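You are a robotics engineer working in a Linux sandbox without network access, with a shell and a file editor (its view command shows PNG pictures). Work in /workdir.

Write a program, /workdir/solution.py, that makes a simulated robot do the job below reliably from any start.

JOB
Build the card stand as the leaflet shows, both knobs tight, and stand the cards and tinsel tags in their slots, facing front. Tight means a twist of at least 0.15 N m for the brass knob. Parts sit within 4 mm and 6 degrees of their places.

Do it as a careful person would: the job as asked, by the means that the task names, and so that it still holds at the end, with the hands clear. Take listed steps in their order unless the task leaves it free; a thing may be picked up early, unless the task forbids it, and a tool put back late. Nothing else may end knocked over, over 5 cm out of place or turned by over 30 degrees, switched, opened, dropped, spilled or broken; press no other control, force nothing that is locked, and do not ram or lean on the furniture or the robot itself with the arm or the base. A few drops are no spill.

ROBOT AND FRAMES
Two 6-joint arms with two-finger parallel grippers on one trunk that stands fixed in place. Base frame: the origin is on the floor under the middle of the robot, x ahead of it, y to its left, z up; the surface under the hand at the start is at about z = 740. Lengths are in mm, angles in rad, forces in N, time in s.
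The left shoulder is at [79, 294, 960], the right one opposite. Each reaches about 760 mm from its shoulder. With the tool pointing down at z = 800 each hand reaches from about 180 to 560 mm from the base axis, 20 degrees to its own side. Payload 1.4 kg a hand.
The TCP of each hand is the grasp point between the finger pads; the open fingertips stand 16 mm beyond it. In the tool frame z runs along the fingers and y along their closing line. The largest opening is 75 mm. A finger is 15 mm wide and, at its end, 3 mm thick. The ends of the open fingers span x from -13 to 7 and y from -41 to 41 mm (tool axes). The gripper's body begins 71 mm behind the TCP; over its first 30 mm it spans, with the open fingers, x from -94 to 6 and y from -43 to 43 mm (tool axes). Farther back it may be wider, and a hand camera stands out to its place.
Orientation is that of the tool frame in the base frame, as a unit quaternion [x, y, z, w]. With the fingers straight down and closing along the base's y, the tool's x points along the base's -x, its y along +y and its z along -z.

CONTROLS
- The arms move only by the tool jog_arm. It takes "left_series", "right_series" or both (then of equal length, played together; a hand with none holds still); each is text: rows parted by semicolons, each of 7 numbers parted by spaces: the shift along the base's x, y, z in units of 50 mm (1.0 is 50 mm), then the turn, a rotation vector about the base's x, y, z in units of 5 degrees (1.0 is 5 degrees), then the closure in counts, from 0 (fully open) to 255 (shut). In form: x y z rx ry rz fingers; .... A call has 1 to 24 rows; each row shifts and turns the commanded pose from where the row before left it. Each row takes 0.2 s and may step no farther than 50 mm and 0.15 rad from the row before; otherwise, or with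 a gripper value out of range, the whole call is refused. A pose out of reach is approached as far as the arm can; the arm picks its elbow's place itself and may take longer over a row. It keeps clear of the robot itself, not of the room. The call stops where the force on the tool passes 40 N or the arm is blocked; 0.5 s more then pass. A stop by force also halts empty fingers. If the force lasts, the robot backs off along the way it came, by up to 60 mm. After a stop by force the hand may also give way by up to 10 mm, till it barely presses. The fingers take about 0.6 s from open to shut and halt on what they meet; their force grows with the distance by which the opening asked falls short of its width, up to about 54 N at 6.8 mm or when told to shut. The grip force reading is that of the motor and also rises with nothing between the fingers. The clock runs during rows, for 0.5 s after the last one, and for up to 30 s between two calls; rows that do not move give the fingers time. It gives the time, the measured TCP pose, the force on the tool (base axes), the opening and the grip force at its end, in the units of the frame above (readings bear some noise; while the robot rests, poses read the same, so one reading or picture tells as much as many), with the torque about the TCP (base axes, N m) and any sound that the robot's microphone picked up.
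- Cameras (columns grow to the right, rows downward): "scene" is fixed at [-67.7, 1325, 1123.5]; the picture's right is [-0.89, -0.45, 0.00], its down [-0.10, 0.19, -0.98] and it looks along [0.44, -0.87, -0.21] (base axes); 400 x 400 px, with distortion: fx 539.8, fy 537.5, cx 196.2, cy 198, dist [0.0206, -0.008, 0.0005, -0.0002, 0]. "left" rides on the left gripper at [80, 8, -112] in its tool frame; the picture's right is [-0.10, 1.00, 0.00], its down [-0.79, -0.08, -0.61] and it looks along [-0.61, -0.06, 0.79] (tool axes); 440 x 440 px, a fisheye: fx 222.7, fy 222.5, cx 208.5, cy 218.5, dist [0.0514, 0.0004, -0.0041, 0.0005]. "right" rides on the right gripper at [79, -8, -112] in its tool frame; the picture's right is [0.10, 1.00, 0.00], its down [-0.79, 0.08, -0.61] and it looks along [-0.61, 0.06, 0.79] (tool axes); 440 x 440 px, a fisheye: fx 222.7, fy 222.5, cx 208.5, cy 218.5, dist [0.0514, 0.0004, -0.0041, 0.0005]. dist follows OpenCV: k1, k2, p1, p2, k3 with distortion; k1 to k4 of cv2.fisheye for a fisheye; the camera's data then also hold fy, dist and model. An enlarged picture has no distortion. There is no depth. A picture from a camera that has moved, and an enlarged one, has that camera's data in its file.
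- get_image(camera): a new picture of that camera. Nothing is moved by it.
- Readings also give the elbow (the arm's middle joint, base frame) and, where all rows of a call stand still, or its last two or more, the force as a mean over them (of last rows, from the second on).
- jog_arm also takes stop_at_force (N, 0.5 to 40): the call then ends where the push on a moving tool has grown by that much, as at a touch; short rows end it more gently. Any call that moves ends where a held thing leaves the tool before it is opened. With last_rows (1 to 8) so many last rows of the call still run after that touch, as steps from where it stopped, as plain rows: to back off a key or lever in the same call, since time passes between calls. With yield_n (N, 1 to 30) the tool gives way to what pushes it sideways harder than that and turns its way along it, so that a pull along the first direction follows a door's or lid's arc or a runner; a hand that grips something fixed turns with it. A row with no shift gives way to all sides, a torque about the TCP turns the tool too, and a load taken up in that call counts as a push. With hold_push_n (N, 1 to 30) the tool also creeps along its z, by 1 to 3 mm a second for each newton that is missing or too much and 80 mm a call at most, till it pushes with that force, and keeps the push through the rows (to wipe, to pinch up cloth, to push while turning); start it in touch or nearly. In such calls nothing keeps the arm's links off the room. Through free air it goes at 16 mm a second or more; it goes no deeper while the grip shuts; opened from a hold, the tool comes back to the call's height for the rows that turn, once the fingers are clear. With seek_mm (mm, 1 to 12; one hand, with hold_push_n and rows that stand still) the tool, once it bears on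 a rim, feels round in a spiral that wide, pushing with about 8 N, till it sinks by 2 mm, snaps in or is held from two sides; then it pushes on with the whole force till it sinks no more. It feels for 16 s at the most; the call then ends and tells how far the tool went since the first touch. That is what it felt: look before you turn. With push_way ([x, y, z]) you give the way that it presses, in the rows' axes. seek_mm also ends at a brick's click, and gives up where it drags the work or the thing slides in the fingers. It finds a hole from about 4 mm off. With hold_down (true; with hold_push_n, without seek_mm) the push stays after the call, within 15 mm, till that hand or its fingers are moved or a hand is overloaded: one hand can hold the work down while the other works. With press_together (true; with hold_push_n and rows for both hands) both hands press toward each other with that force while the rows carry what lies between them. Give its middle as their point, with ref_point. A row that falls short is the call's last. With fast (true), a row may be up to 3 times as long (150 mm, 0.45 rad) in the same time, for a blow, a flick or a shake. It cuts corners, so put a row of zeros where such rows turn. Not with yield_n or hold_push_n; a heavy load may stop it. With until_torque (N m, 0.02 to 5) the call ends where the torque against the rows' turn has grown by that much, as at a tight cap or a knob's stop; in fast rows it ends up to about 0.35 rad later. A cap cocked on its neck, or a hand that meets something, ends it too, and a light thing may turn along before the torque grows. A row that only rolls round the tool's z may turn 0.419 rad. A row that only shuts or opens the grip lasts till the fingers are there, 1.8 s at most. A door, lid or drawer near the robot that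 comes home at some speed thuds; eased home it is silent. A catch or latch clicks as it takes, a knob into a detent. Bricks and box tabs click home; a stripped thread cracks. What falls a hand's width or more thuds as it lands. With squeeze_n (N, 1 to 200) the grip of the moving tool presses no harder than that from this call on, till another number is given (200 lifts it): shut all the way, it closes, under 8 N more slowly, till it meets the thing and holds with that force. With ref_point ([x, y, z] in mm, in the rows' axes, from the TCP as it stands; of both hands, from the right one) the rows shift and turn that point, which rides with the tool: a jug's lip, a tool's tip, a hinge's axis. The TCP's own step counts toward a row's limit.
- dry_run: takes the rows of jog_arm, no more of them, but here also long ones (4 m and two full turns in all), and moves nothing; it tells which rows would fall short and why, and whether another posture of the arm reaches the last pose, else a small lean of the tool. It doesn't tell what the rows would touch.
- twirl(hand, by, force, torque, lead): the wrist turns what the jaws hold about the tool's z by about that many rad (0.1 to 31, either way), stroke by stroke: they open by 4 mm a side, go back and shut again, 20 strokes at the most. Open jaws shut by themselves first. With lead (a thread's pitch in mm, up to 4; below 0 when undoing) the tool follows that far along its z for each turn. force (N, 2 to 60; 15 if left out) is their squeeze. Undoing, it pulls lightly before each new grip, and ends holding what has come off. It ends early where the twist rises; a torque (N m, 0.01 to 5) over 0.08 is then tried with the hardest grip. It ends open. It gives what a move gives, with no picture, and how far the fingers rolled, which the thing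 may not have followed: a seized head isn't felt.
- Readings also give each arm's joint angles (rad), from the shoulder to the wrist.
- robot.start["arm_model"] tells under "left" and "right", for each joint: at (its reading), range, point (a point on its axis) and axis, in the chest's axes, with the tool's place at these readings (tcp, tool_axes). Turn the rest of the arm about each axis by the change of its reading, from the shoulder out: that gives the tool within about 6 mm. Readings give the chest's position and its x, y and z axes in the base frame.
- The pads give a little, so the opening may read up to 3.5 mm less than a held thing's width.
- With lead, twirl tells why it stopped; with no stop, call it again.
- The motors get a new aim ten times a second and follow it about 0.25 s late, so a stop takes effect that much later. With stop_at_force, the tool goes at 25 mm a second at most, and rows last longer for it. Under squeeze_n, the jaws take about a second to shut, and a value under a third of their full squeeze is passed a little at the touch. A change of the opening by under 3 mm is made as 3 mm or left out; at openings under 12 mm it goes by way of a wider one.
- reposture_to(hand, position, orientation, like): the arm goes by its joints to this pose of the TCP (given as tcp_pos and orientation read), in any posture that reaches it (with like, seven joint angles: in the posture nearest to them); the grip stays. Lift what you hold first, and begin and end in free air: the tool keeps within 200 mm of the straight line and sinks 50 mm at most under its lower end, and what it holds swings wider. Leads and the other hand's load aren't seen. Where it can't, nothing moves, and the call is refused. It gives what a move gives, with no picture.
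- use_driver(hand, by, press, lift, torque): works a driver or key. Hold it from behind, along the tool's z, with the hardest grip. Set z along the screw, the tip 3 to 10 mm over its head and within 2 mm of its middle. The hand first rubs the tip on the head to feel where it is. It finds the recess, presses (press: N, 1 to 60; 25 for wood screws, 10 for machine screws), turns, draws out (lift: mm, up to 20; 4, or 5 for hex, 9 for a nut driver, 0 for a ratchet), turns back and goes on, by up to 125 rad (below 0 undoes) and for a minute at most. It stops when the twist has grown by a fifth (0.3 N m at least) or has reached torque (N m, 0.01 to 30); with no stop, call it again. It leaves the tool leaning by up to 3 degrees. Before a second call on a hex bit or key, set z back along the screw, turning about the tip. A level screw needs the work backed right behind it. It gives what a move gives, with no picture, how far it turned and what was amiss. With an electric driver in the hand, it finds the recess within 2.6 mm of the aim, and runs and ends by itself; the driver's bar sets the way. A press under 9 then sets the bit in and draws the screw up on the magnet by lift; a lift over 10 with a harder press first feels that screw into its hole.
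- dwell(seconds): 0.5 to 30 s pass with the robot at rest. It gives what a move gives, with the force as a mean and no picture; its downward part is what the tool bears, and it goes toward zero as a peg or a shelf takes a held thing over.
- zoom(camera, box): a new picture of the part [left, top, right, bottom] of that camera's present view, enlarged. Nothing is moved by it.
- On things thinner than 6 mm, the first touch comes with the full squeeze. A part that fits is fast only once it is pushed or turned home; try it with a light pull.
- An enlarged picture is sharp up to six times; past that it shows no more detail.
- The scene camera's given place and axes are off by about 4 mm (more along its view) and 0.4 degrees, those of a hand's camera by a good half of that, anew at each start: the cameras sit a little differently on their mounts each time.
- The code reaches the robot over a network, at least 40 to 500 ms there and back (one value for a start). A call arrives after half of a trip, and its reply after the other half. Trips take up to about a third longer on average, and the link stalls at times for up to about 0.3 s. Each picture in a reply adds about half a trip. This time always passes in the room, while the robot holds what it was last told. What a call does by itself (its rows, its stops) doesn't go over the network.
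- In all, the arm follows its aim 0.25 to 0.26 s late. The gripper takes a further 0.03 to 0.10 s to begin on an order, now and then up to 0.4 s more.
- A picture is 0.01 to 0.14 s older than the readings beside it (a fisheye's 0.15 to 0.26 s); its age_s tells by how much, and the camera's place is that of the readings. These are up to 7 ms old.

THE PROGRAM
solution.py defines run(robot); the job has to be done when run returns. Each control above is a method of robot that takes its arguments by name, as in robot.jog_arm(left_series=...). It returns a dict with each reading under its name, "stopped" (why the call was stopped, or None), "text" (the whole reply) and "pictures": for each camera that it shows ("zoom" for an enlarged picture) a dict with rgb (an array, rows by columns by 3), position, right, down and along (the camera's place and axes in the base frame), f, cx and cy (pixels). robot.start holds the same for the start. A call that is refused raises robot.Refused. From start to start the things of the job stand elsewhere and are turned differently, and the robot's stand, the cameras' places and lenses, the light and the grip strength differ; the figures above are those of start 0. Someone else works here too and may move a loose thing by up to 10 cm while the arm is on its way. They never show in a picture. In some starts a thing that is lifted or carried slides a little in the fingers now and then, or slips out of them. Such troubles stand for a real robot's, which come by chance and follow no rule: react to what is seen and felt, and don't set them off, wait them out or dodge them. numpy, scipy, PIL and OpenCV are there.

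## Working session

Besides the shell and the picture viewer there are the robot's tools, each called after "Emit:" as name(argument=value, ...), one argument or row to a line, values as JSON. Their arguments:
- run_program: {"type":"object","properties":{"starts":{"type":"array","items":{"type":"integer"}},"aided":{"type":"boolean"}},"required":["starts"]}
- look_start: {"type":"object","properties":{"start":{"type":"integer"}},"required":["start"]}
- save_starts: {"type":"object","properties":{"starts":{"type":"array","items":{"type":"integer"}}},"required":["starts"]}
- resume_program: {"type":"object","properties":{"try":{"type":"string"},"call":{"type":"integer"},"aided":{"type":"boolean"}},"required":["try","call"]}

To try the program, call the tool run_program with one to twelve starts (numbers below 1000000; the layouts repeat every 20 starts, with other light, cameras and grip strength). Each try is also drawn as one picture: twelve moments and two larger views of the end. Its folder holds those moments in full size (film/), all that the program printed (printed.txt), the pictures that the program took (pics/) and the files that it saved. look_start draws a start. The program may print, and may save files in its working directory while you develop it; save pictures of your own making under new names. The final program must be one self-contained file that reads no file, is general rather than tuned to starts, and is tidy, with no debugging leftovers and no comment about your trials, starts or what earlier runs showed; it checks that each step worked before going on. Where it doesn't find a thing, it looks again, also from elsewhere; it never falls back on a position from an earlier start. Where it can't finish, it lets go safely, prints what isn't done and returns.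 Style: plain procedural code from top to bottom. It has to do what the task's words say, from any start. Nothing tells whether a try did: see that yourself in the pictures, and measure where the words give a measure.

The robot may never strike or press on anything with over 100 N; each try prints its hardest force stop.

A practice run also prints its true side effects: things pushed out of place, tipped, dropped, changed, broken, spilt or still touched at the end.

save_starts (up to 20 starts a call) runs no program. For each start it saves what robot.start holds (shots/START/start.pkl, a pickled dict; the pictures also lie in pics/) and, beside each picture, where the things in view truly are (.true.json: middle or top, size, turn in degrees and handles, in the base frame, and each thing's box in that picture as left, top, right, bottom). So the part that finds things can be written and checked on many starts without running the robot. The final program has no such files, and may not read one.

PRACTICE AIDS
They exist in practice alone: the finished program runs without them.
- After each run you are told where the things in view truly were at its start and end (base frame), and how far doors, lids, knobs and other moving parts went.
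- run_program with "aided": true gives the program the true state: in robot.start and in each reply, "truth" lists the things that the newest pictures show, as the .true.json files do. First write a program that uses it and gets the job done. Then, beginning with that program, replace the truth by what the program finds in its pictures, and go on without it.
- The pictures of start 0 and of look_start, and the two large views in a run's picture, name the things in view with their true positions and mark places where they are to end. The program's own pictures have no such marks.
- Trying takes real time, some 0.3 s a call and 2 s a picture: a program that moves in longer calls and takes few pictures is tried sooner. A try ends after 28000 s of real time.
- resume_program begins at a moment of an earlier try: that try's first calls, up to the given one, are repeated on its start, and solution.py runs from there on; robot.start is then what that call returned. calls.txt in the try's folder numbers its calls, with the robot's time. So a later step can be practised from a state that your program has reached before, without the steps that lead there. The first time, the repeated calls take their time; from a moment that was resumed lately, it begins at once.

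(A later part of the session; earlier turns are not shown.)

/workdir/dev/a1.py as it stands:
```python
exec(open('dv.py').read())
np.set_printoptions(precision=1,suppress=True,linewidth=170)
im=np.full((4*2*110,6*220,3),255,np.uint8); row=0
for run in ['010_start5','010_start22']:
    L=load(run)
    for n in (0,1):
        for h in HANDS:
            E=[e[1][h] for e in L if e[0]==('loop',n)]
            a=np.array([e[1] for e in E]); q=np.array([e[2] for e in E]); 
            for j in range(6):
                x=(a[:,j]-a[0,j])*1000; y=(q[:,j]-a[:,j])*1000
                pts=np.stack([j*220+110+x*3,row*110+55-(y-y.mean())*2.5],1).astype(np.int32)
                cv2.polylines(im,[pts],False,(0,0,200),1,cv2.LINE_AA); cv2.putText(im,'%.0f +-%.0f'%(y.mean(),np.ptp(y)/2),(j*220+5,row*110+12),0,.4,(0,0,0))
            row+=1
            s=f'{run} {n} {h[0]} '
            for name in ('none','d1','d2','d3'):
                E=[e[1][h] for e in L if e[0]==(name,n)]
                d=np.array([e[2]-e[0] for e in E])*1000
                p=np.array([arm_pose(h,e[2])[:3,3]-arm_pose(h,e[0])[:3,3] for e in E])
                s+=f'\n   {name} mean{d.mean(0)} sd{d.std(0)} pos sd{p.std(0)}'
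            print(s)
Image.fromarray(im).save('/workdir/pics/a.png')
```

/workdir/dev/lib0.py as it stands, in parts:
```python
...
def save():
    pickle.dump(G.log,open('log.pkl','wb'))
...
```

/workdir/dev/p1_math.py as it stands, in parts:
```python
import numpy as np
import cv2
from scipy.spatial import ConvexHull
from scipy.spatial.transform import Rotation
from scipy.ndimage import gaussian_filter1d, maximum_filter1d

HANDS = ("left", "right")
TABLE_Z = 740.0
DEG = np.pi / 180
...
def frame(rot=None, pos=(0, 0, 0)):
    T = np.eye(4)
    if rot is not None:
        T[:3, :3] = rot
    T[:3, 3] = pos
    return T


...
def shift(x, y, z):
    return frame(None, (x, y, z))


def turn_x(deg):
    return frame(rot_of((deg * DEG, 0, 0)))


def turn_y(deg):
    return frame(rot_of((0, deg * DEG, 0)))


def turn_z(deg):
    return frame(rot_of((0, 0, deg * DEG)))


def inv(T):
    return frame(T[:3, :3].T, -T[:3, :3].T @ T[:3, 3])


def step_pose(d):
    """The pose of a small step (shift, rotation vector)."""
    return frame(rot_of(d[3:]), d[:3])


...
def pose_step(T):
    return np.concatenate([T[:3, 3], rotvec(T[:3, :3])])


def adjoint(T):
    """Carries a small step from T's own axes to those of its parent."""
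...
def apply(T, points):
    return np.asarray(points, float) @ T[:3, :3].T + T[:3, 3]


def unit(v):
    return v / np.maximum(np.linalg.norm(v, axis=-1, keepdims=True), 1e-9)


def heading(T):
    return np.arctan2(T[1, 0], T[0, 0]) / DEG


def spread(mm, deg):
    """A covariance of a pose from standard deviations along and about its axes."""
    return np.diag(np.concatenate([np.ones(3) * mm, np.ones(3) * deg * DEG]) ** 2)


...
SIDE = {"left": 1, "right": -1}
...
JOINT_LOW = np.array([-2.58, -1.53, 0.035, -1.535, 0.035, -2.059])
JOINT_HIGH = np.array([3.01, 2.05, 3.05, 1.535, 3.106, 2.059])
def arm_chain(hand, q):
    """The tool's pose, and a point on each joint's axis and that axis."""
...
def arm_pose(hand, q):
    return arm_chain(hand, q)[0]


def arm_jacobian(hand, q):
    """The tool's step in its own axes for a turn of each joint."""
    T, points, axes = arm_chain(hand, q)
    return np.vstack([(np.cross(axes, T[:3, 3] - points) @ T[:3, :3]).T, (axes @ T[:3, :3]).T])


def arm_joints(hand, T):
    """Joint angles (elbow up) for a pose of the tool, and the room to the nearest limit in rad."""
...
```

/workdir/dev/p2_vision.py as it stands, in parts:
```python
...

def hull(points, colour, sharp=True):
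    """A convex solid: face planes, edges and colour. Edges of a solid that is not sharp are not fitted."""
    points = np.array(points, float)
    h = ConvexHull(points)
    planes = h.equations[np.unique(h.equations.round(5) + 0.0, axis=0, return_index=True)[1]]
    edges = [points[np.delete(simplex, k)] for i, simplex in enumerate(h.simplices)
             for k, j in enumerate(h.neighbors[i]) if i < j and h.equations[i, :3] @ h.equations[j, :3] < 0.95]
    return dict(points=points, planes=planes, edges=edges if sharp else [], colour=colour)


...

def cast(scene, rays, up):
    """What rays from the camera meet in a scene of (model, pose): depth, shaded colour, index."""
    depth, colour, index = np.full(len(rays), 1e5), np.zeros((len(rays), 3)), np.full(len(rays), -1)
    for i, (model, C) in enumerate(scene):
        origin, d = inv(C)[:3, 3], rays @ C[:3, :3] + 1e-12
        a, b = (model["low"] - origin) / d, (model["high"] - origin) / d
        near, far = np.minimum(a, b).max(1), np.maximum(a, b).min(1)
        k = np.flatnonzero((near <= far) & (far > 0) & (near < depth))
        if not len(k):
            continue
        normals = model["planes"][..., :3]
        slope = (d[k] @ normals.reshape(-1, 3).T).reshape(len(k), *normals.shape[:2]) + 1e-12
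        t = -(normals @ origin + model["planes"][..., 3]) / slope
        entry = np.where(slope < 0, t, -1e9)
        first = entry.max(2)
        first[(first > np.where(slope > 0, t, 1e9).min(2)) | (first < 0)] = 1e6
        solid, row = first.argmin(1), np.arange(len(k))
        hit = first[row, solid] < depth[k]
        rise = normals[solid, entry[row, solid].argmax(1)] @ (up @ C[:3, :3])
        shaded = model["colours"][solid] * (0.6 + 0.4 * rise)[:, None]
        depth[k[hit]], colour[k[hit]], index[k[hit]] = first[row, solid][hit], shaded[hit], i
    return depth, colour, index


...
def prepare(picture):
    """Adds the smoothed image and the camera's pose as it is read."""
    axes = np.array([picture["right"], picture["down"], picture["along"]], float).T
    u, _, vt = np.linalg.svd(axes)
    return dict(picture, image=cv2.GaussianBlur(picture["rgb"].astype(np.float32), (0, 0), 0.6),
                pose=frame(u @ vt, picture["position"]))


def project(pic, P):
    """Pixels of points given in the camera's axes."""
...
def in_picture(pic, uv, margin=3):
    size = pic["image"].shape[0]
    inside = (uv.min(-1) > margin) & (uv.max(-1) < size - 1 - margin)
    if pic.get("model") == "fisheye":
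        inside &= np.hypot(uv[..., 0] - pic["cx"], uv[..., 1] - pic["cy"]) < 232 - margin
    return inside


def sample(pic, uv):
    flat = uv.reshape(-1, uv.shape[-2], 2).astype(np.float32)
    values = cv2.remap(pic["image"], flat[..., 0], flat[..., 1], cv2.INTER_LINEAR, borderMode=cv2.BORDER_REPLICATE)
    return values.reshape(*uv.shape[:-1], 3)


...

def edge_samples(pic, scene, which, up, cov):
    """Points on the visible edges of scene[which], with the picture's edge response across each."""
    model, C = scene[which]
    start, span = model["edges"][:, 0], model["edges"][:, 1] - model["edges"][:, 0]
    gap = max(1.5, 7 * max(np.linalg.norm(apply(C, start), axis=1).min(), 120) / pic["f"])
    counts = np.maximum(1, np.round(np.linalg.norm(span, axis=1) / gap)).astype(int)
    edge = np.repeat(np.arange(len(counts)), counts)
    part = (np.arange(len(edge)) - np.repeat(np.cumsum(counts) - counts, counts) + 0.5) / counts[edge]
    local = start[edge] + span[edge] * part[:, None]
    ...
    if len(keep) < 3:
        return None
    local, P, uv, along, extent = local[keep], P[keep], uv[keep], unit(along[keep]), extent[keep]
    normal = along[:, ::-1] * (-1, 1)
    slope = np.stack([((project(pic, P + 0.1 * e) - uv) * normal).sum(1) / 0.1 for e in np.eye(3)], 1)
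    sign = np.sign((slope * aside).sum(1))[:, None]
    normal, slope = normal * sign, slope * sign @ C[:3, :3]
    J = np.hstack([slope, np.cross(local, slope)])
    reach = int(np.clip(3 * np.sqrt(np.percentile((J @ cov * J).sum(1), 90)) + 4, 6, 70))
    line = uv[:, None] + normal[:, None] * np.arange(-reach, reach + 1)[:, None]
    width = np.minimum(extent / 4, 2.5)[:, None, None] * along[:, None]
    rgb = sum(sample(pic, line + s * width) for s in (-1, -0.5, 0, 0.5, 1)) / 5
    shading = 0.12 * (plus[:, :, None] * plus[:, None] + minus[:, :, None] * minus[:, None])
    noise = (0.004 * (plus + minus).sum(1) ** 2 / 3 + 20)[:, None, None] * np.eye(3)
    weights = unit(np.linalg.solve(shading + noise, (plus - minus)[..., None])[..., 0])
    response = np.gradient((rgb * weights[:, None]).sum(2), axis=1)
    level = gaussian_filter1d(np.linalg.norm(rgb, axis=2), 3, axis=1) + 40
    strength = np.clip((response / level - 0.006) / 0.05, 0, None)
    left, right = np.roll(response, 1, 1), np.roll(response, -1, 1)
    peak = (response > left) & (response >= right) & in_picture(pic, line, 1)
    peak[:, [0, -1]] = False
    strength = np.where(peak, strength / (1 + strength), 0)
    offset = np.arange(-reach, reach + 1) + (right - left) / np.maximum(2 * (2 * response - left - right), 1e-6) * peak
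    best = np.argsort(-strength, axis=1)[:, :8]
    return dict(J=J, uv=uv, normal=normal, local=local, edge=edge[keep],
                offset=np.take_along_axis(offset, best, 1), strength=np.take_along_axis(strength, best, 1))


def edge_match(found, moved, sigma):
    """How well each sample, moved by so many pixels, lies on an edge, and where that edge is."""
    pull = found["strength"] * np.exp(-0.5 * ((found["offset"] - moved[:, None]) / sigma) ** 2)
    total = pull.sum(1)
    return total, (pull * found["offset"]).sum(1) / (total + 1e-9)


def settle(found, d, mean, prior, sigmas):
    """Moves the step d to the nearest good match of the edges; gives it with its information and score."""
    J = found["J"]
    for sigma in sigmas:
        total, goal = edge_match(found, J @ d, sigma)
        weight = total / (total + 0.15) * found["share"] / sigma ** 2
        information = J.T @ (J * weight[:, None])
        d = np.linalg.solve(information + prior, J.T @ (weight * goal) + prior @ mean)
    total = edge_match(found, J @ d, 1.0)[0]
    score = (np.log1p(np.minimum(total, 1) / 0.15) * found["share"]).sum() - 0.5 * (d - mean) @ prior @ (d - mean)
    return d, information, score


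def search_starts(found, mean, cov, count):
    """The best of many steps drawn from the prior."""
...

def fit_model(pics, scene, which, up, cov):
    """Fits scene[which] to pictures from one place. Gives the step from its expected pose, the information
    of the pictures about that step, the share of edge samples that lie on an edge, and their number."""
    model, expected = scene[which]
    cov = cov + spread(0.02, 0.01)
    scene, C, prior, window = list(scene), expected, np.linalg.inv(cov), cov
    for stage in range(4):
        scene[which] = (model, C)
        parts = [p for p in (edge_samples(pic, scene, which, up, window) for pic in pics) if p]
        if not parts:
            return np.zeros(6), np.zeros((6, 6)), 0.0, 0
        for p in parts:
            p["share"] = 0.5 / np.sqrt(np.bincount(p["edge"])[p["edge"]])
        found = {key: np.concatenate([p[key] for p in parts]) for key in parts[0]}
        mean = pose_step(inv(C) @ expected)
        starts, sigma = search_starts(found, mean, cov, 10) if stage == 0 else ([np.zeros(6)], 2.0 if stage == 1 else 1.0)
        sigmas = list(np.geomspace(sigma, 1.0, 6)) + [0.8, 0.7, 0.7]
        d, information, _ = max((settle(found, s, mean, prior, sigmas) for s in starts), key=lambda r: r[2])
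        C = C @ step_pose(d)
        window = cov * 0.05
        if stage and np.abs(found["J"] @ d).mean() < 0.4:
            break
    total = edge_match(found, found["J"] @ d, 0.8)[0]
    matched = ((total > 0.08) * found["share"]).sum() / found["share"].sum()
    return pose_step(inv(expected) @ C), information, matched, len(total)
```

View /workdir/pics/a.png

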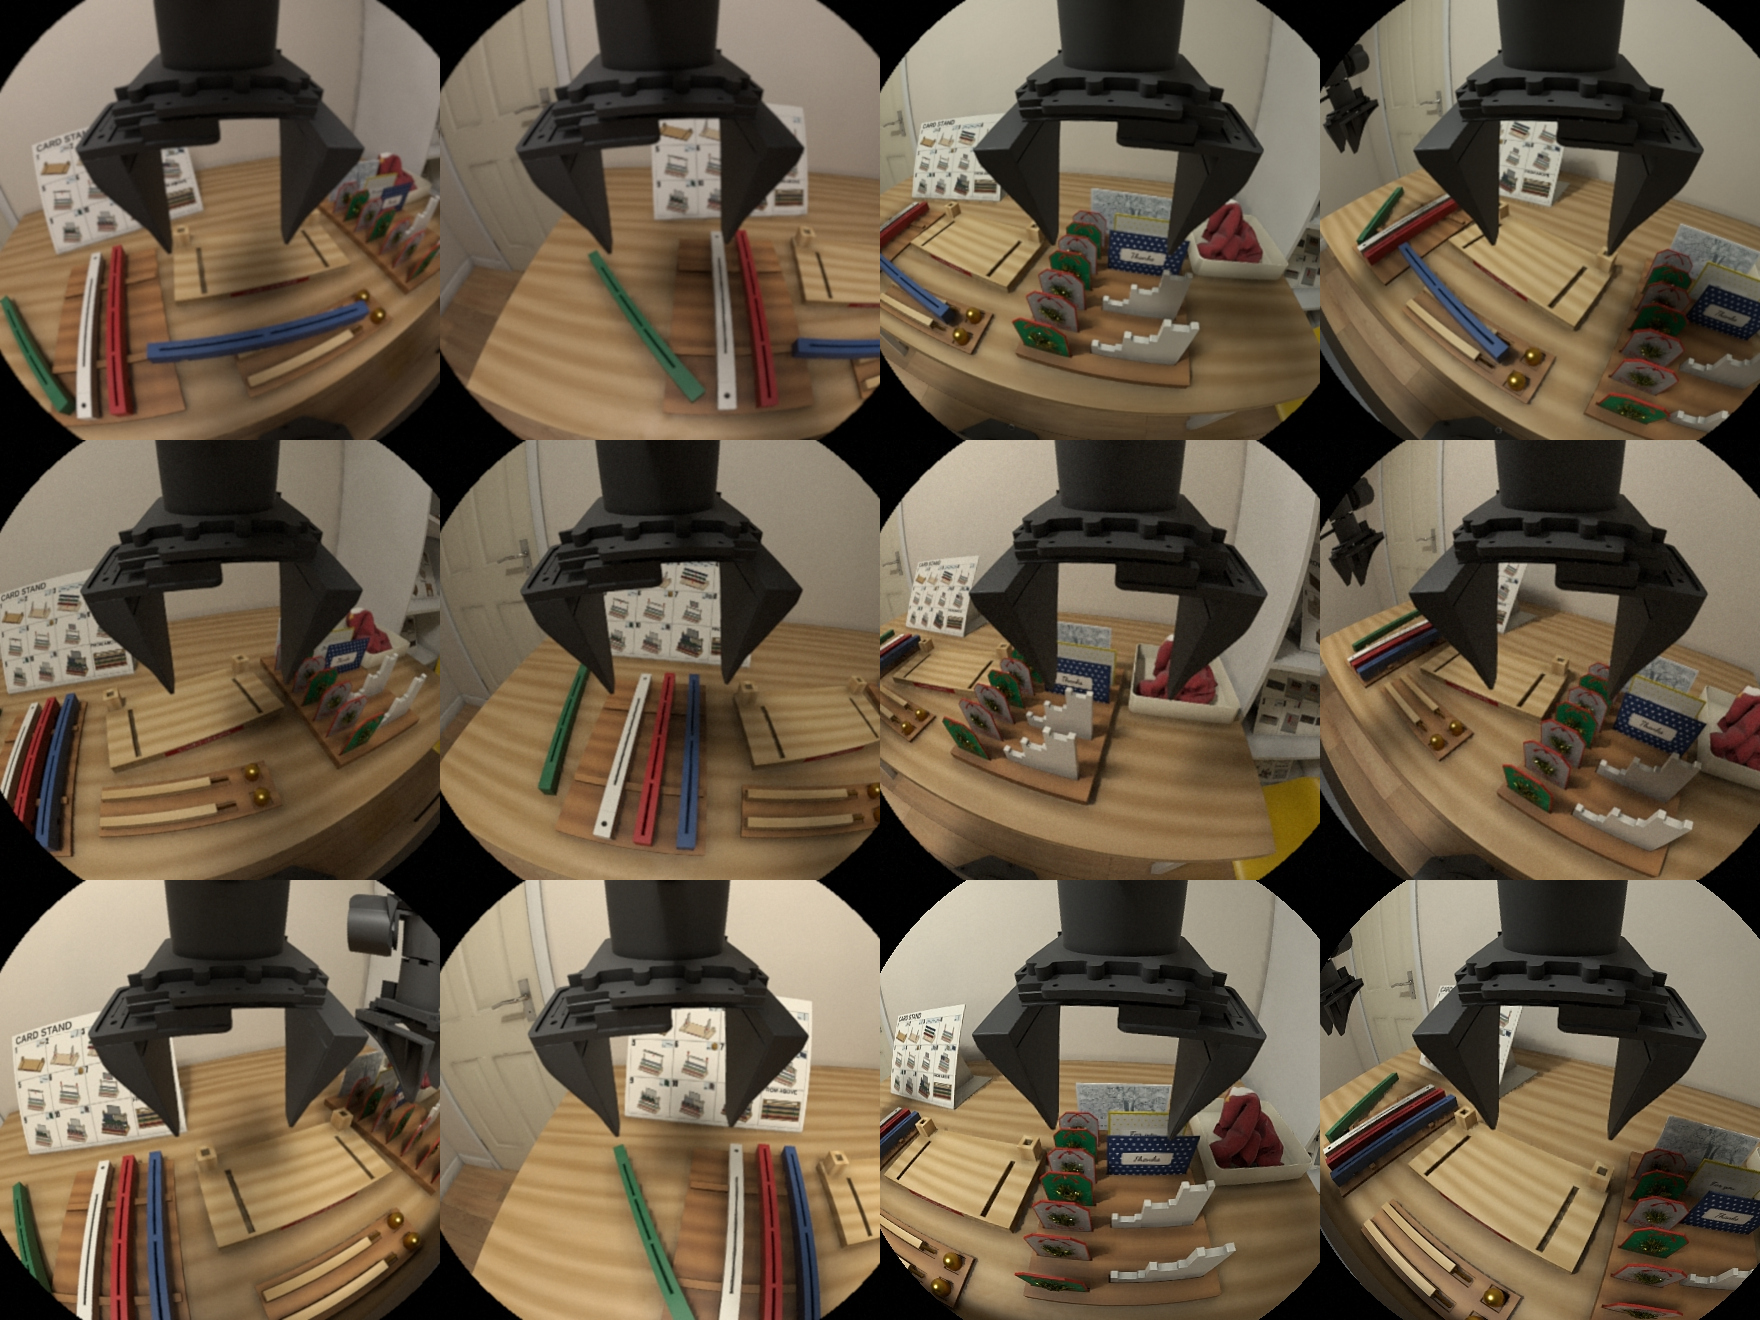

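```bash
cd /workdir/dev; mkdir -p old; mv v?.py k?.py lib0.py g1.py r1.py cal.pkl a1.py old/; cp p2_vision.py old/; python3 - <<'EOF'
s=open('p2_vision.py').read()
a=s.index('def hull('); b=s.index('def cast(')
s=s[:a]+'''def hull(points, colour, kind="solid"):
    """A convex piece. A "mark" is no obstacle, a "shiny" one shows only its outline, a "rough" one no edge."""
    points = np.array(points, float)
    h = ConvexHull(points)
    planes = h.equations[np.unique(h.equations.round(5) + 0.0, axis=0, return_index=True)[1]]
    edges = [points[np.delete(simplex, k)] for i, simplex in enumerate(h.simplices)
             for k, j in enumerate(h.neighbors[i]) if i < j and h.equations[i, :3] @ h.equations[j, :3] < 0.999]
    return dict(points=points, planes=planes, edges=[] if kind == "rough" else edges, colour=colour, kind=kind)


def box(xs, ys, zs, colour, kind="solid"):
    return hull([(x, y, z) for x in xs for y in ys for z in zs], colour, kind)


def prism(outline, axis, ends, colour, kind="solid"):
    return hull([np.insert(np.array(p, float), axis, end) for p in outline for end in ends], colour, kind)


def around(middle, size):
    return middle - size / 2, middle + size / 2


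def disc(radius, corners, y=0.0):
    return [(radius * np.cos(a), y + radius * np.sin(a)) for a in np.arange(corners) * 2 * np.pi / corners]


def make_model(pieces, blocks=None):
    """Pieces to be seen, and six-sided blocks to keep clear of (the pieces' own, if none are given)."""
    most = max(len(p["planes"]) for p in pieces)
    points = np.vstack([p["points"] for p in pieces])
    blocks = [p if len(p["points"]) == 8 else box(*zip(p["points"].min(0), p["points"].max(0)), 0)
              for p in blocks or pieces if p["kind"] != "mark"]
    return dict(planes=np.array([p["planes"][np.arange(most) % len(p["planes"])] for p in pieces]),
                colours=np.array([p["colour"] for p in pieces], float),
                shade=np.array([0.0 if p["kind"] == "shiny" else 0.4 for p in pieces]),
                edges=np.array([e for p in pieces for e in p["edges"]]).reshape(-1, 2, 3),
                low=points.min(0), high=points.max(0),
                blocks=np.array([np.vstack([b["planes"], np.insert(b["points"], 3, 1, 1)]) for b in blocks]))


'''+s[b:]
s=s.replace('''model["colours"][solid] * (0.6 + 0.4 * rise)[:, None]''','''model["colours"][solid] * (1 + model["shade"][solid] * (rise - 1))[:, None]''')
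a=s.index('def edge_samples('); b=s.index('    reach = int(')
s=s[:a]+'''def edge_points(pic, scene, group, up, spacing=7):
    """Points on the visible edges of the group's models: how each moves across its edge in the picture
    with a step of the group's first model, and the colours on its two sides."""
    C = scene[group[0]][1]
    edges = np.concatenate([apply(inv(C) @ scene[i][1], scene[i][0]["edges"]) for i in group])
    start, span = edges[:, 0], edges[:, 1] - edges[:, 0]
    gap = max(1.5, spacing * max(np.linalg.norm(apply(C, start), axis=1).min(), 120) / pic["f"])
    counts = np.maximum(1, np.round(np.linalg.norm(span, axis=1) / gap)).astype(int)
    edge = np.repeat(np.arange(len(counts)), counts)
    part = (np.arange(len(edge)) - np.repeat(np.cumsum(counts) - counts, counts) + 0.5) / counts[edge]
    local = start[edge] + span[edge] * part[:, None]
    P, way = apply(C, local), unit(span[edge]) @ C[:3, :3].T
    uv = project(pic, P)
    along = project(pic, P + way) - uv
    extent = np.linalg.norm(along, axis=1) * np.linalg.norm(span[edge], axis=1)
    keep = np.flatnonzero(in_picture(pic, uv) & (P[:, 2] > 10) & (extent > 3.5))
    keep = keep[cast(scene, unit(P[keep]), up)[0] > np.linalg.norm(P[keep], axis=1) - 0.4]
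    rays, aside = unit(P[keep]), unit(np.cross(P[keep], way[keep]))
    (_, minus, hit_minus), (_, plus, hit_plus) = [cast(scene, unit(rays + s * aside / pic["f"]), up) for s in (-0.5, 0.5)]
    contrast = np.linalg.norm(plus - minus, axis=1) / (np.linalg.norm(plus + minus, axis=1) + 1)
    good = (contrast > 0.04) & (np.minimum(hit_minus, hit_plus) >= 0) & (np.isin(hit_minus, group) | np.isin(hit_plus, group))
    keep, aside = keep[good], aside[good]
    if len(keep) < 3:
        return None
    P, uv, along = P[keep], uv[keep], unit(along[keep])
    normal = along[:, ::-1] * (-1, 1)
    slope = np.stack([((project(pic, P + 0.1 * e) - uv) * normal).sum(1) / 0.1 for e in np.eye(3)], 1)
    sign = np.sign((slope * aside).sum(1))[:, None]
    slope = slope * sign @ C[:3, :3]
    return dict(J=np.hstack([slope, np.cross(local[keep], slope)]), uv=uv, along=along, normal=normal * sign,
                extent=extent[keep], plus=plus[good], minus=minus[good], local=local[keep], edge=edge[keep],
                share=0.5 / np.sqrt(np.bincount(edge[keep])[edge[keep]]))


def edge_samples(pic, scene, group, up, cov):
    """The edge points, each with the strongest edges of the right colours that the picture shows across it."""
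    found = edge_points(pic, scene, group, up)
    if not found:
        return None
    J, uv, along, normal, extent, plus, minus = (found[k] for k in "J uv along normal extent plus minus".split())
'''+s[b:]
s=s.replace('''    return dict(J=J, uv=uv, normal=normal, local=local, edge=edge[keep],
                offset=np.take_along_axis(offset, best, 1), strength=np.take_along_axis(strength, best, 1))''','''    return dict(found, offset=np.take_along_axis(offset, best, 1), strength=np.take_along_axis(strength, best, 1))''')
s=s.replace('def settle(','def slide_to_edges(').replace('(settle(found','(slide_to_edges(found')
a=s.index('def fit_model(')
s=s[:a]+'''def fit_model(pics, scene, group, up, cov):
    """Fits a rigid group of the scene to pictures from one place. Gives the step from its expected pose,
    what the pictures tell of that step, the share of edge points that lie on an edge, and their number."""
    expected = scene[group[0]][1]
    cov = cov + spread(0.02, 0.01)
    C, prior, window = expected, np.linalg.inv(cov), cov
    for stage in range(4):
        moved = [(model, C @ inv(expected) @ T if i in group else T) for i, (model, T) in enumerate(scene)]
        parts = [p for p in (edge_samples(pic, moved, group, up, window) for pic in pics) if p]
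        if not parts:
            return np.zeros(6), np.zeros((6, 6)), 0.0, 0
        found = {key: np.concatenate([p[key] for p in parts]) for key in parts[0]}
        mean = pose_step(inv(C) @ expected)
        starts, sigma = search_starts(found, mean, cov, 10) if stage == 0 else ([np.zeros(6)], 2.0 if stage == 1 else 1.0)
        sigmas = list(np.geomspace(sigma, 1.0, 6)) + [0.8, 0.7, 0.7]
        d, information, _ = max((slide_to_edges(found, s, mean, prior, sigmas) for s in starts), key=lambda r: r[2])
        C = C @ step_pose(d)
        window = cov * 0.05
        if stage and np.abs(found["J"] @ d).mean() < 0.4:
            break
    total = edge_match(found, found["J"] @ d, 0.8)[0]
    matched = ((total > 0.08) * found["share"]).sum() / found["share"].sum()
    return pose_step(inv(expected) @ C), information, matched, len(total)


# ---------------------------------------------------------------- colours, and the search for a thing on the table

def seen_colours(pic, scene, index, up, count=400):
    """The expected and the true colours of points on a model, as far as they are in view."""
    model, C = scene[index]
    rays = unit(apply(C, np.random.default_rng(0).uniform(model["low"], model["high"], (count, 3))))
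    uv = project(pic, rays)
    _, expected, hit = cast(scene, rays, up)
    keep = in_picture(pic, uv) & (hit == index) & (rays[:, 2] > 0)
    return expected[keep], sample(pic, uv[None])[0][keep]


def colour_match(seen, expected):
    """From 0 to 1: hue counts for much, brightness for little."""
    d = np.log((seen + 12) / (expected + 12))
    level = d.mean(-1)
    return np.exp(-((d - level[..., None]) ** 2).sum(-1) / 0.12 - level ** 2 / 0.8)


def search_plane(pic, camera, model, rest, middle, reach, headings, count):
    """The likeliest poses of a model that rests on the table within reach of a point (x, y)."""
    cell, border = 4.0, 62
    inner = int(reach / cell)
    steps = np.arange(-inner - border, inner + border + 1) * cell
    grid = np.stack(np.meshgrid(middle[0] + steps, middle[1] + steps, indexing="ij"), -1)
    edges = apply(rest, model["edges"])
    edges = edges[np.abs(edges[:, 0, 2] - edges[:, 1, 2]) < 0.1]
    points = [(a + (b - a) * t, np.arctan2(b[1] - a[1], b[0] - a[0])) for a, b in edges if np.linalg.norm(b - a) > 12
              for t in np.linspace(0, 1, 3 + int(np.sqrt(np.linalg.norm(b - a)) / 2))[1:-1]]
    rim, way = np.array([p for p, _ in points]), np.array([w for _, w in points])
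    above = inv(shift(0, 0, 3000) @ turn_x(180)) @ rest
    rays = apply(above @ inv(rest), rim)
    visible = cast([(model, above)], unit(rays), (0, 0, -1))[0] > np.linalg.norm(rays, axis=1) - 0.5
    rim, way = rim[visible], way[visible]
    rays = unit(apply(above, np.random.default_rng(0).uniform(model["low"], model["high"], (24, 3))))
    depth, colours, hit = cast([(model, above)], rays, np.array([0, 0, -1.0]))
    face, colours = apply(rest @ inv(above), rays * depth[:, None])[hit == 0], colours[hit == 0]
    flat, across, likeness = {}, {}, {}
    for level in {round(z / 6) for z in np.concatenate([rim[:, 2], face[:, 2]])}:
        uv = project(pic, apply(inv(camera), np.insert(grid, 2, TABLE_Z + 6 * level, 2)))
        flat[level] = sample(pic, uv)
        gx, gy = np.gradient(np.log(flat[level] + 20), axis=(0, 1))
        slopes = [np.linalg.norm(gx * -np.sin(a) + gy * np.cos(a), axis=2) for a in np.arange(12) * np.pi / 12]
        across[level] = [cv2.GaussianBlur(np.clip(s - 0.5 * t, 0, 0.15) / 0.15 * in_picture(pic, uv), (0, 0), 0.8)
                         for s, t in zip(slopes, slopes[6:] + slopes[:6])]
    for point, colour in zip(face, colours):
        key = round(point[2] / 6), tuple(colour)
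        if key not in likeness:
            likeness[key] = colour_match(flat[key[0]], colour)
    scores = np.zeros((len(headings), 2 * inner + 1, 2 * inner + 1))
    for score, angle in zip(scores, headings):
        maps = [across[round(p[2] / 6)][round((w + angle * DEG) * 12 / np.pi) % 12] for p, w in zip(rim, way)]
        maps += [likeness[round(p[2] / 6), tuple(c)] for p, c in zip(face, colours)]
        cells = np.round(apply(turn_z(angle), np.vstack([rim, face]))[:, :2] / cell).astype(int) + border
        for n, (layer, (i, j)) in enumerate(zip(maps, cells)):
            score += layer[i:i + len(score), j:j + len(score)] / (len(rim) if n < len(rim) else len(face))
    peaks = np.argwhere(scores == maximum_filter(scores, (5, 7, 7)))
    peaks = peaks[np.argsort(-scores[tuple(peaks.T)])[:count]]
    return [(scores[a, i, j], shift(*grid[border + i, border + j], TABLE_Z) @ turn_z(headings[a]) @ rest) for a, i, j in peaks]
'''
open('p2_vision.py','w').write(s)
s=open('p1_math.py').read()
s=s.replace('gaussian_filter1d, maximum_filter1d','gaussian_filter1d, maximum_filter').replace('import numpy as np\nimport cv2\n','from functools import lru_cache\nfrom types import SimpleNamespace\n\nimport cv2\nimport numpy as np\n')
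open('p1_math.py','w').write(s)
EOF
cat > p3_models.py <<'EOF'


# ---------------------------------------------------------------- the parts
# A part's model has x through its thickness, y along its length and z up from its foot.

WOOD, PINE, TRAY, DARK, WHITE = (160, 128, 85), (190, 160, 110), (165, 115, 75), (60, 45, 30), (205, 200, 190)
RED, GREEN, BLUE, BRASS, BLACK = (175, 45, 45), (55, 120, 80), (65, 90, 150), (115, 80, 20), (50, 50, 50)
CARD_THICK = 2.8


def slot_marks(top, length, middles, colour):
    return [box(around(0, 3.4), around(y, length), (top, top + 0.05), colour, "mark") for y in middles]


def base_model():
    pieces = [box((-85, 85), (-170, 170), (0, 22), PINE)]
    for s in (-1, 1):
        pieces += [box(around(65, 32), around(s * 148, 32), (22, 56), PINE),
                   box(around(65, 14.8), around(s * 148, 14.8), (56, 56.05), DARK, "mark"),
                   box((-78.8, 42.2), around(s * 118, 10.2), (22, 22.05), DARK, "mark")]
    return make_model(pieces)


def side_model():
    pieces, blocks = [], []
    for y, top in ((40, 40), (0, 78), (-40, 116)):
        pieces += [box((-4.5, 4.5), (y - 20, y + 20), (0, top - 8), WHITE)]
        pieces += [box((-4.5, 4.5), (y + s * 11.4, y + s * 20), (top - 8, top), WHITE) for s in (-1, 1)]
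        blocks += [box((-4.5, 4.5), (y - 20, y + 20), (0, top), WHITE)]
    return make_model(pieces, blocks)


def rail_model(colour, length, middles):
    pieces = [box((-11, 11), (-165, 165), (6, 26), colour)]
    pieces += [box((-11, 11), ys, (0, 6), colour) for ys in ((-165, -123), (-113, 113), (123, 165))]
    return make_model(pieces + slot_marks(26, length, middles, np.multiply(colour, 0.3)),
                      [box((-11, 11), (-165, 165), (0, 26), colour)])


def bar_model():
    holes = [prism(disc(4.3, 8, y), 2, ends, (70, 70, 70), "mark") for y in (-148, 148) for ends in ((20, 20.05), (-0.05, 0))]
    return make_model([box((-11, 11), (-165, 165), (0, 20), WHITE)] + slot_marks(20, 179, [0], (70, 70, 70)) + holes)


def post_model():
    shaft = [(a * w, b * w, z) for a in (-1, 1) for b in (-1, 1) for w, z in ((5.5, 0), (7, 4), (7, 170))]
    return make_model([hull(shaft, (200, 175, 125)), prism(disc(3, 8), 2, (170, 198), (90, 70, 35), "shiny")])


def knob_model():
    rings = ((13, 0), (13, 16), (10.4, 22), (5, 25.5))
    return make_model([hull([(x, y, z) for r, z in rings for x, y in disc(r, 16)], BRASS, "shiny")],
                      [box((-13, 13), (-13, 13), (0, 26), BRASS)])


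def card_model(width, height, colour):
    return make_model([box(around(0, CARD_THICK), around(0, width), (0, height), colour)])


def tag_model(colour):
    outline = [(s * y, z) for s in (-1, 1) for y, z in ((35.5, 0), (35.5, 83), (20, 99))]
    face = [(s * y, z) for s in (-1, 1) for y, z in ((33, 2.5), (33, 82), (19, 96.5))]
    front = -CARD_THICK / 2
    return make_model([prism(outline, 0, (front, -front), (190, 50, 40)), prism(face, 0, (front - 0.05, front), colour, "mark")])


@lru_cache(maxsize=None)
def hand_model(opening):
    pieces = [box((-97, 8), (-43, 43), (-89, -68), BLACK, "rough"), box((-75, -14), (-31, 31), (-150, -89), BLACK, "rough"),
              box((-14, 75), (-12, 12), (-133, -117), BLACK, "rough"), box((81, 104), (-21, 21), (-140, -106), BLACK, "rough")]
    sections = ((16, -7, 3), (-15, -33, 7), (-52, -90, 23), (-68, -97, 23))
    for s in (-1, 1):
        for pair in zip(sections, sections[1:]):
            pieces.append(hull([(x, s * (opening / 2 + y), z) for z, back, thick in pair
                                for x in (back, 7.5) for y in (0, thick)], BLACK, "rough"))
    return make_model(pieces)


WRIST = make_model([box((-42, 42), (-38, 38), (-36, 105), BLACK, "rough")])
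FOREARM_LINK = make_model([box((-100, -20), (-40, 40), (-40, 200), WHITE, "rough"),
                           box((-90, 36), (-42, 42), (200, 281), BLACK, "rough")])
UPPER_LINK = make_model([box((-45, 45), (-50, 50), (-45, 305), WHITE, "rough")])
TABLE = make_model([box((-3000, 3000), (-3000, 3000), (TABLE_Z - 300, TABLE_Z), WOOD, "rough")])
TRUNK = make_model([box((-200, 125), (-370, 370), (TABLE_Z, 950), BLACK, "rough"),
                    box((-200, 110), (-170, 170), (950, 1600), BLACK, "rough")])
RACK = make_model([box((-35, 305), (-82, 168), (0, 20), TRAY)])
POST_TRAY = make_model([box((-41, 41), (-162, 106), (0, 9), TRAY)])
RAIL_TRAY = make_model([box((-105, 105), (-170, 170), (0, 9), TRAY)]
                       + [box((-100, 100), around(y, 14), (9, 17), TRAY) for y in (-78, 78)])

MODELS = {"base": base_model(), "side": side_model(), "post": post_model(), "bar": bar_model(), "knob": knob_model(),
          "red rail": rail_model(RED, 73, (-118.5, -39.5, 39.5, 118.5)), "green rail": rail_model(GREEN, 73, (-79, 0, 79)),
          "blue rail": rail_model(BLUE, 141, (-75, 75)), "winter card": card_model(178, 127, (190, 190, 190)),
          "navy card": card_model(140, 108, (45, 60, 110)), "yellow card": card_model(140, 108, (190, 180, 120)),
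          "green tag": tag_model((35, 125, 65)), "white tag": tag_model((180, 165, 160)),
          "rack": RACK, "post tray": POST_TRAY, "rail tray": RAIL_TRAY}
EOF
cat > p4_world.py <<'EOF'


# ---------------------------------------------------------------- what is known of the world
# One Kalman filter holds the errors of both arms and the pose of each thing and camera on its parent.

now = SimpleNamespace()
ARM_SPREAD = np.concatenate([DEG * np.array([0.8, 0.6, 0.6, 2, 2, 2]),               # joint offsets
                             DEG * np.array([0.01, 0.06, 0.06, 0.3, 0.3, 0.3]),      # give for each N m
                             [5, 5, 5], [0.3 * DEG] * 3, [2, 2, 2],                  # shoulder, forearm
                             [0.6] * 3, [0.15 * DEG] * 3])                           # the rest; changes with posture


def add_state(cov):
    n = len(now.cov)
    now.cov = block_diag(now.cov, cov)
    return slice(n, len(now.cov))


def add_thing(name, kind, parent, pose, cov):
    now.things[name] = SimpleNamespace(kind=kind, parent=parent, pose=pose, at=add_state(cov), done=False)


def read_pose(hand):
    return frame(Rotation.from_quat(now.reply[hand + "_orientation"]).as_matrix(), now.reply[hand + "_tcp_pos"])


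def read_joints(hand):
    return np.array(now.reply[hand + "_joint angles"])[[0, 1, 3, 4, 5, 6]]


def begin(robot):
    now.robot, now.reply, now.cov, now.things, now.arms = robot, robot.start, np.zeros((0, 0)), {}, {}
    now.rng = np.random.default_rng(0)
    for hand in HANDS:
        now.arms[hand] = SimpleNamespace(error=np.zeros(len(ARM_SPREAD)), at=add_state(np.diag(ARM_SPREAD ** 2)),
                                         aim=read_pose(hand), sag=np.zeros(6), opening=75.0, held=None)
        mount = inv(read_pose(hand)) @ prepare(robot.start["pictures"][hand])["pose"]
        add_thing(hand + " camera", None, hand, mount, spread(1.5, 0.25))
    add_thing("scene camera", None, None, prepare(robot.start["pictures"]["scene"])["pose"], spread(5, 0.5))


def arm_truth(hand, q):
    """Where the tool truly is at these readings, and its step for each of the arm's errors."""
    error = now.arms[hand].error
    T, points, axes = arm_chain(hand, q)
    middles = [points[0], (points[1] + points[2]) / 2, (points[2] + points[3]) / 2, (points[3] + points[4]) / 2,
               points[4], apply(T, (-44, 0, -115))]
    mass = np.array([0, 1.4, 1.0, 0.45, 0.4, 0.7])
    torque = np.array([np.cross(mass[j:] @ (middles[j:] - points[j]), (0, 0, -0.00981)) @ axes[j] for j in range(6)])
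    q = q + error[:6] + error[6:12] * torque
    T, J = arm_pose(hand, q), arm_jacobian(hand, q)
    forearm = turn_z(-SIDE[hand] * q[0] / DEG) @ turn_y((q[1] + q[2]) / DEG)
    slope = np.hstack([J, J * torque, adjoint(inv(T) @ shift(*points[0])), adjoint(inv(T) @ forearm)[:, :3], np.eye(6)])
    return T @ step_pose(slope[:, 12:] @ error[12:]), slope


def locate(name):
    """The pose of a thing or hand, and its step for each entry of the filter's state."""
    slope = np.zeros((6, len(now.cov)))
    if name is None:
        return np.eye(4), slope
    if name in HANDS:
        q = read_joints(name)
        T, slope[:, now.arms[name].at] = arm_truth(name, q)
        return T @ inv(arm_pose(name, q)) @ read_pose(name), slope
    thing = now.things[name]
    T, slope = locate(thing.parent)
    slope = adjoint(inv(thing.pose)) @ slope
    slope[:, thing.at] = np.eye(6)
    return T @ thing.pose, slope


def pose_of(name):
    return locate(name)[0]


def relation(name, other):
    """The pose of a thing as seen from another, with its slope and covariance."""
    (T, slope), (origin, origin_slope) = locate(name), locate(other)
    T = inv(origin) @ T
    slope = slope - adjoint(inv(T)) @ origin_slope
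    return T, slope, slope @ now.cov @ slope.T


def correct(slope, step, information):
    """Takes in a measured step; information is the inverse of its covariance and may be singular."""
    gain = now.cov @ slope.T @ np.linalg.solve(np.eye(6) + information @ slope @ now.cov @ slope.T, information)
    change = gain @ step
    now.cov -= gain @ slope @ now.cov
    now.cov = (now.cov + now.cov.T) / 2
    for arm in now.arms.values():
        arm.error += change[arm.at]
    for thing in now.things.values():
        thing.pose = thing.pose @ step_pose(change[thing.at])


def loosen(name, mm, deg):
    """The thing may have moved by this much along and about its own axes."""
    at = now.things[name].at
    now.cov[at, at] += spread(mm, deg)


def attach(name, parent):
    """The thing rides on another parent from now on."""
    thing = now.things[name]
    thing.pose, slope, _ = relation(name, parent)
    thing.parent = parent
    now.cov[thing.at] = slope @ now.cov
    now.cov[:, thing.at] = now.cov @ slope.T


def put(name, parent, pose, cov):
    """Forgets where the thing was."""
    thing = now.things[name]
    thing.parent, thing.pose = parent, pose
    now.cov[thing.at] = now.cov[:, thing.at] = 0
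    now.cov[thing.at, thing.at] = cov


def arm_moved(hand, turned):
    """The part of the arm's error that no model explains drifts as the joints turn."""
    arm = now.arms[hand]
    keep, rest = np.exp(-turned / 0.5), slice(arm.at.stop - 6, arm.at.stop)
    arm.error[-6:] *= keep
    now.cov[rest] *= keep
    now.cov[:, rest] *= keep
    now.cov[rest, rest] += np.diag(ARM_SPREAD[-6:] ** 2) * (1 - keep ** 2) + spread(0.1, 0.04) * (turned > 0)


def riders(name):
    """The thing and all that rides on it."""
    return [name] + [n for child, thing in now.things.items() if thing.parent == name and thing.kind for n in riders(child)]


def arm_links(hand, q, opening):
    """The arm's models and their poses at true joint angles."""
    T, points, _ = arm_chain(hand, q)
    mount, plane = shift(*now.arms[hand].error[12:15]), turn_z(-SIDE[hand] * q[0] / DEG)
    links = [(hand_model(round(opening)), mount @ T)]
    for model, j in ((WRIST, 3), (FOREARM_LINK, 2), (UPPER_LINK, 1)):
        links.append((model, mount @ shift(*points[j]) @ plane @ turn_y(q[1:j + 1].sum() / DEG)))
    return links


def joints_for(hand, T):
    """True joint angles for a true pose of the tool, and the room that their readings leave to the limits."""
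    error = now.arms[hand].error
    q, room = arm_joints(hand, shift(*-error[12:15]) @ T)
    return q, min(room + 0.02, np.min(q - error[:6] - JOINT_LOW), np.min(JOINT_HIGH - q + error[:6]))


def joints_now(hand):
    q = read_joints(hand) + now.arms[hand].error[:6]
    return q + np.linalg.lstsq(np.vstack([arm_jacobian(hand, q) / [[200], [200], [200], [1], [1], [1]], 0.02 * np.eye(6)]),
                               np.concatenate([pose_step(inv(arm_links(hand, q, 0)[0][1]) @ pose_of(hand)) / [200, 200, 200, 1, 1, 1],
                                               np.zeros(6)]), rcond=None)[0]


def world_scene():
    """The names of all things, and the models and poses of these, the table and the arms."""
    names = [name for name, thing in now.things.items() if thing.kind]
    scene = [(MODELS[now.things[name].kind], pose_of(name)) for name in names] + [(TABLE, np.eye(4))]
    for hand in HANDS:
        scene += arm_links(hand, joints_now(hand), now.reply[hand + "_width"])
    return names, scene
EOF
sed -i 's/^from scipy.spatial import ConvexHull/from scipy.linalg import block_diag\nfrom scipy.spatial import ConvexHull/' p1_math.py
cat > dv.py <<'EOF'
import glob,pickle,time,json,sys
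for _f in sorted(glob.glob('/workdir/dev/p[1-9]_*.py')): exec(compile(open(_f).read(),_f,'exec'))
from PIL import Image
np.set_printoptions(precision=2,suppress=True,linewidth=170)
def load(run,f='log.pkl'): return pickle.load(open(sorted(glob.glob(f'/workdir/runs/{run}*/{f}'))[0],'rb'))
def overlay(pic,scene,groups,up,k=2):
    im=cv2.resize(pic['rgb'],None,fx=k,fy=k,interpolation=cv2.INTER_CUBIC)
    for w in groups:
        f=edge_samples(pic,scene,w,up,spread(.01,.01))
        if not f: continue
        tot,_=edge_match(f,np.zeros(len(f['uv'])),0.8)
        for uv,t in zip(f['uv'],tot):
            cv2.circle(im,tuple(np.round(((uv+.5)*k-.5)*8).astype(int)),7,(0,255,0) if t>.08 else (255,0,255),-1,cv2.LINE_AA,3)
    return im
def sheet(ims,cols,path='/workdir/pics/a.png',rot=True):
    h=max(i.shape[0] for i in ims); w=max(i.shape[1] for i in ims)
    W=np.zeros((h*((len(ims)+cols-1)//cols),w*cols,3),np.uint8)
    for n,i in enumerate(ims): W[n//cols*h:n//cols*h+i.shape[0],n%cols*w:n%cols*w+i.shape[1]]=i[::-1,::-1] if rot else i
    Image.fromarray(W).save(path)
def ray(pic,C,u,v,rot=True):
    if rot: u,v=439-u,439-v
    x=(u+.5-pic['cx'])/pic['f']; y=(v+.5-pic['cy'])/pic.get('fy',pic['f'])
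    if pic.get('model')=='fisheye':
        r=np.hypot(x,y); t=r; k=pic['dist']
        for _ in range(9): t=r/(1+k[0]*t**2+k[1]*t**4+k[2]*t**6+k[3]*t**8)
        x,y=x/r*np.tan(t),y/r*np.tan(t)
    W=inv(C); return W[:3,3],W[:3,:3]@unit(np.array([x,y,1]))
def onplane(r,ax,val): o,d=r; return (o+d*(val-o[ax])/d[ax]).round(1)
def truth(s):
    seen={}
    for c in ['scene','left','right']:
        for t in json.load(open(f'/workdir/shots/{s%20}/pics/000_{c}.true.json'))['things']: seen[(t['name'],tuple(t['centre']))]=t
    T=list(seen.values()); g=lambda n:sorted([t for t in T if t['name']==n],key=lambda t:t['centre'][0])
    b=g('stand base')[0]; sd=g('stepped side')[0]; po=g('post')
    o=dict(base=shift(*b['centre'][:2],740)@turn_z(b['yaw']+90),rack=shift(*sd['centre'][:2],740)@turn_z(sd['yaw']+90))
    a,c=np.array(po[0]['centre']),np.array(po[1]['centre']); m=(a+c)/2
    o['post tray']=shift(m[0],m[1],740)@turn_z(np.arctan2(*(c-a)[1::-1])/DEG); o['all']=T
    for n,k in(('red rail',)*2,('green rail',)*2,('blue rail',)*2,('top bar','bar')):
        t=g(n)[0]; o[k]=shift(*t['centre'])@turn_z(t['yaw']-90)@shift(0,0,-10 if k=='bar' else -13)
    return o
def fmt(T): return '(%.1f %.1f %.1f | %.1f)'%(*T[:3,3],heading(T))
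EOF
python3 -c "exec(open('dv.py').read())"
```

```text
(no output)
```

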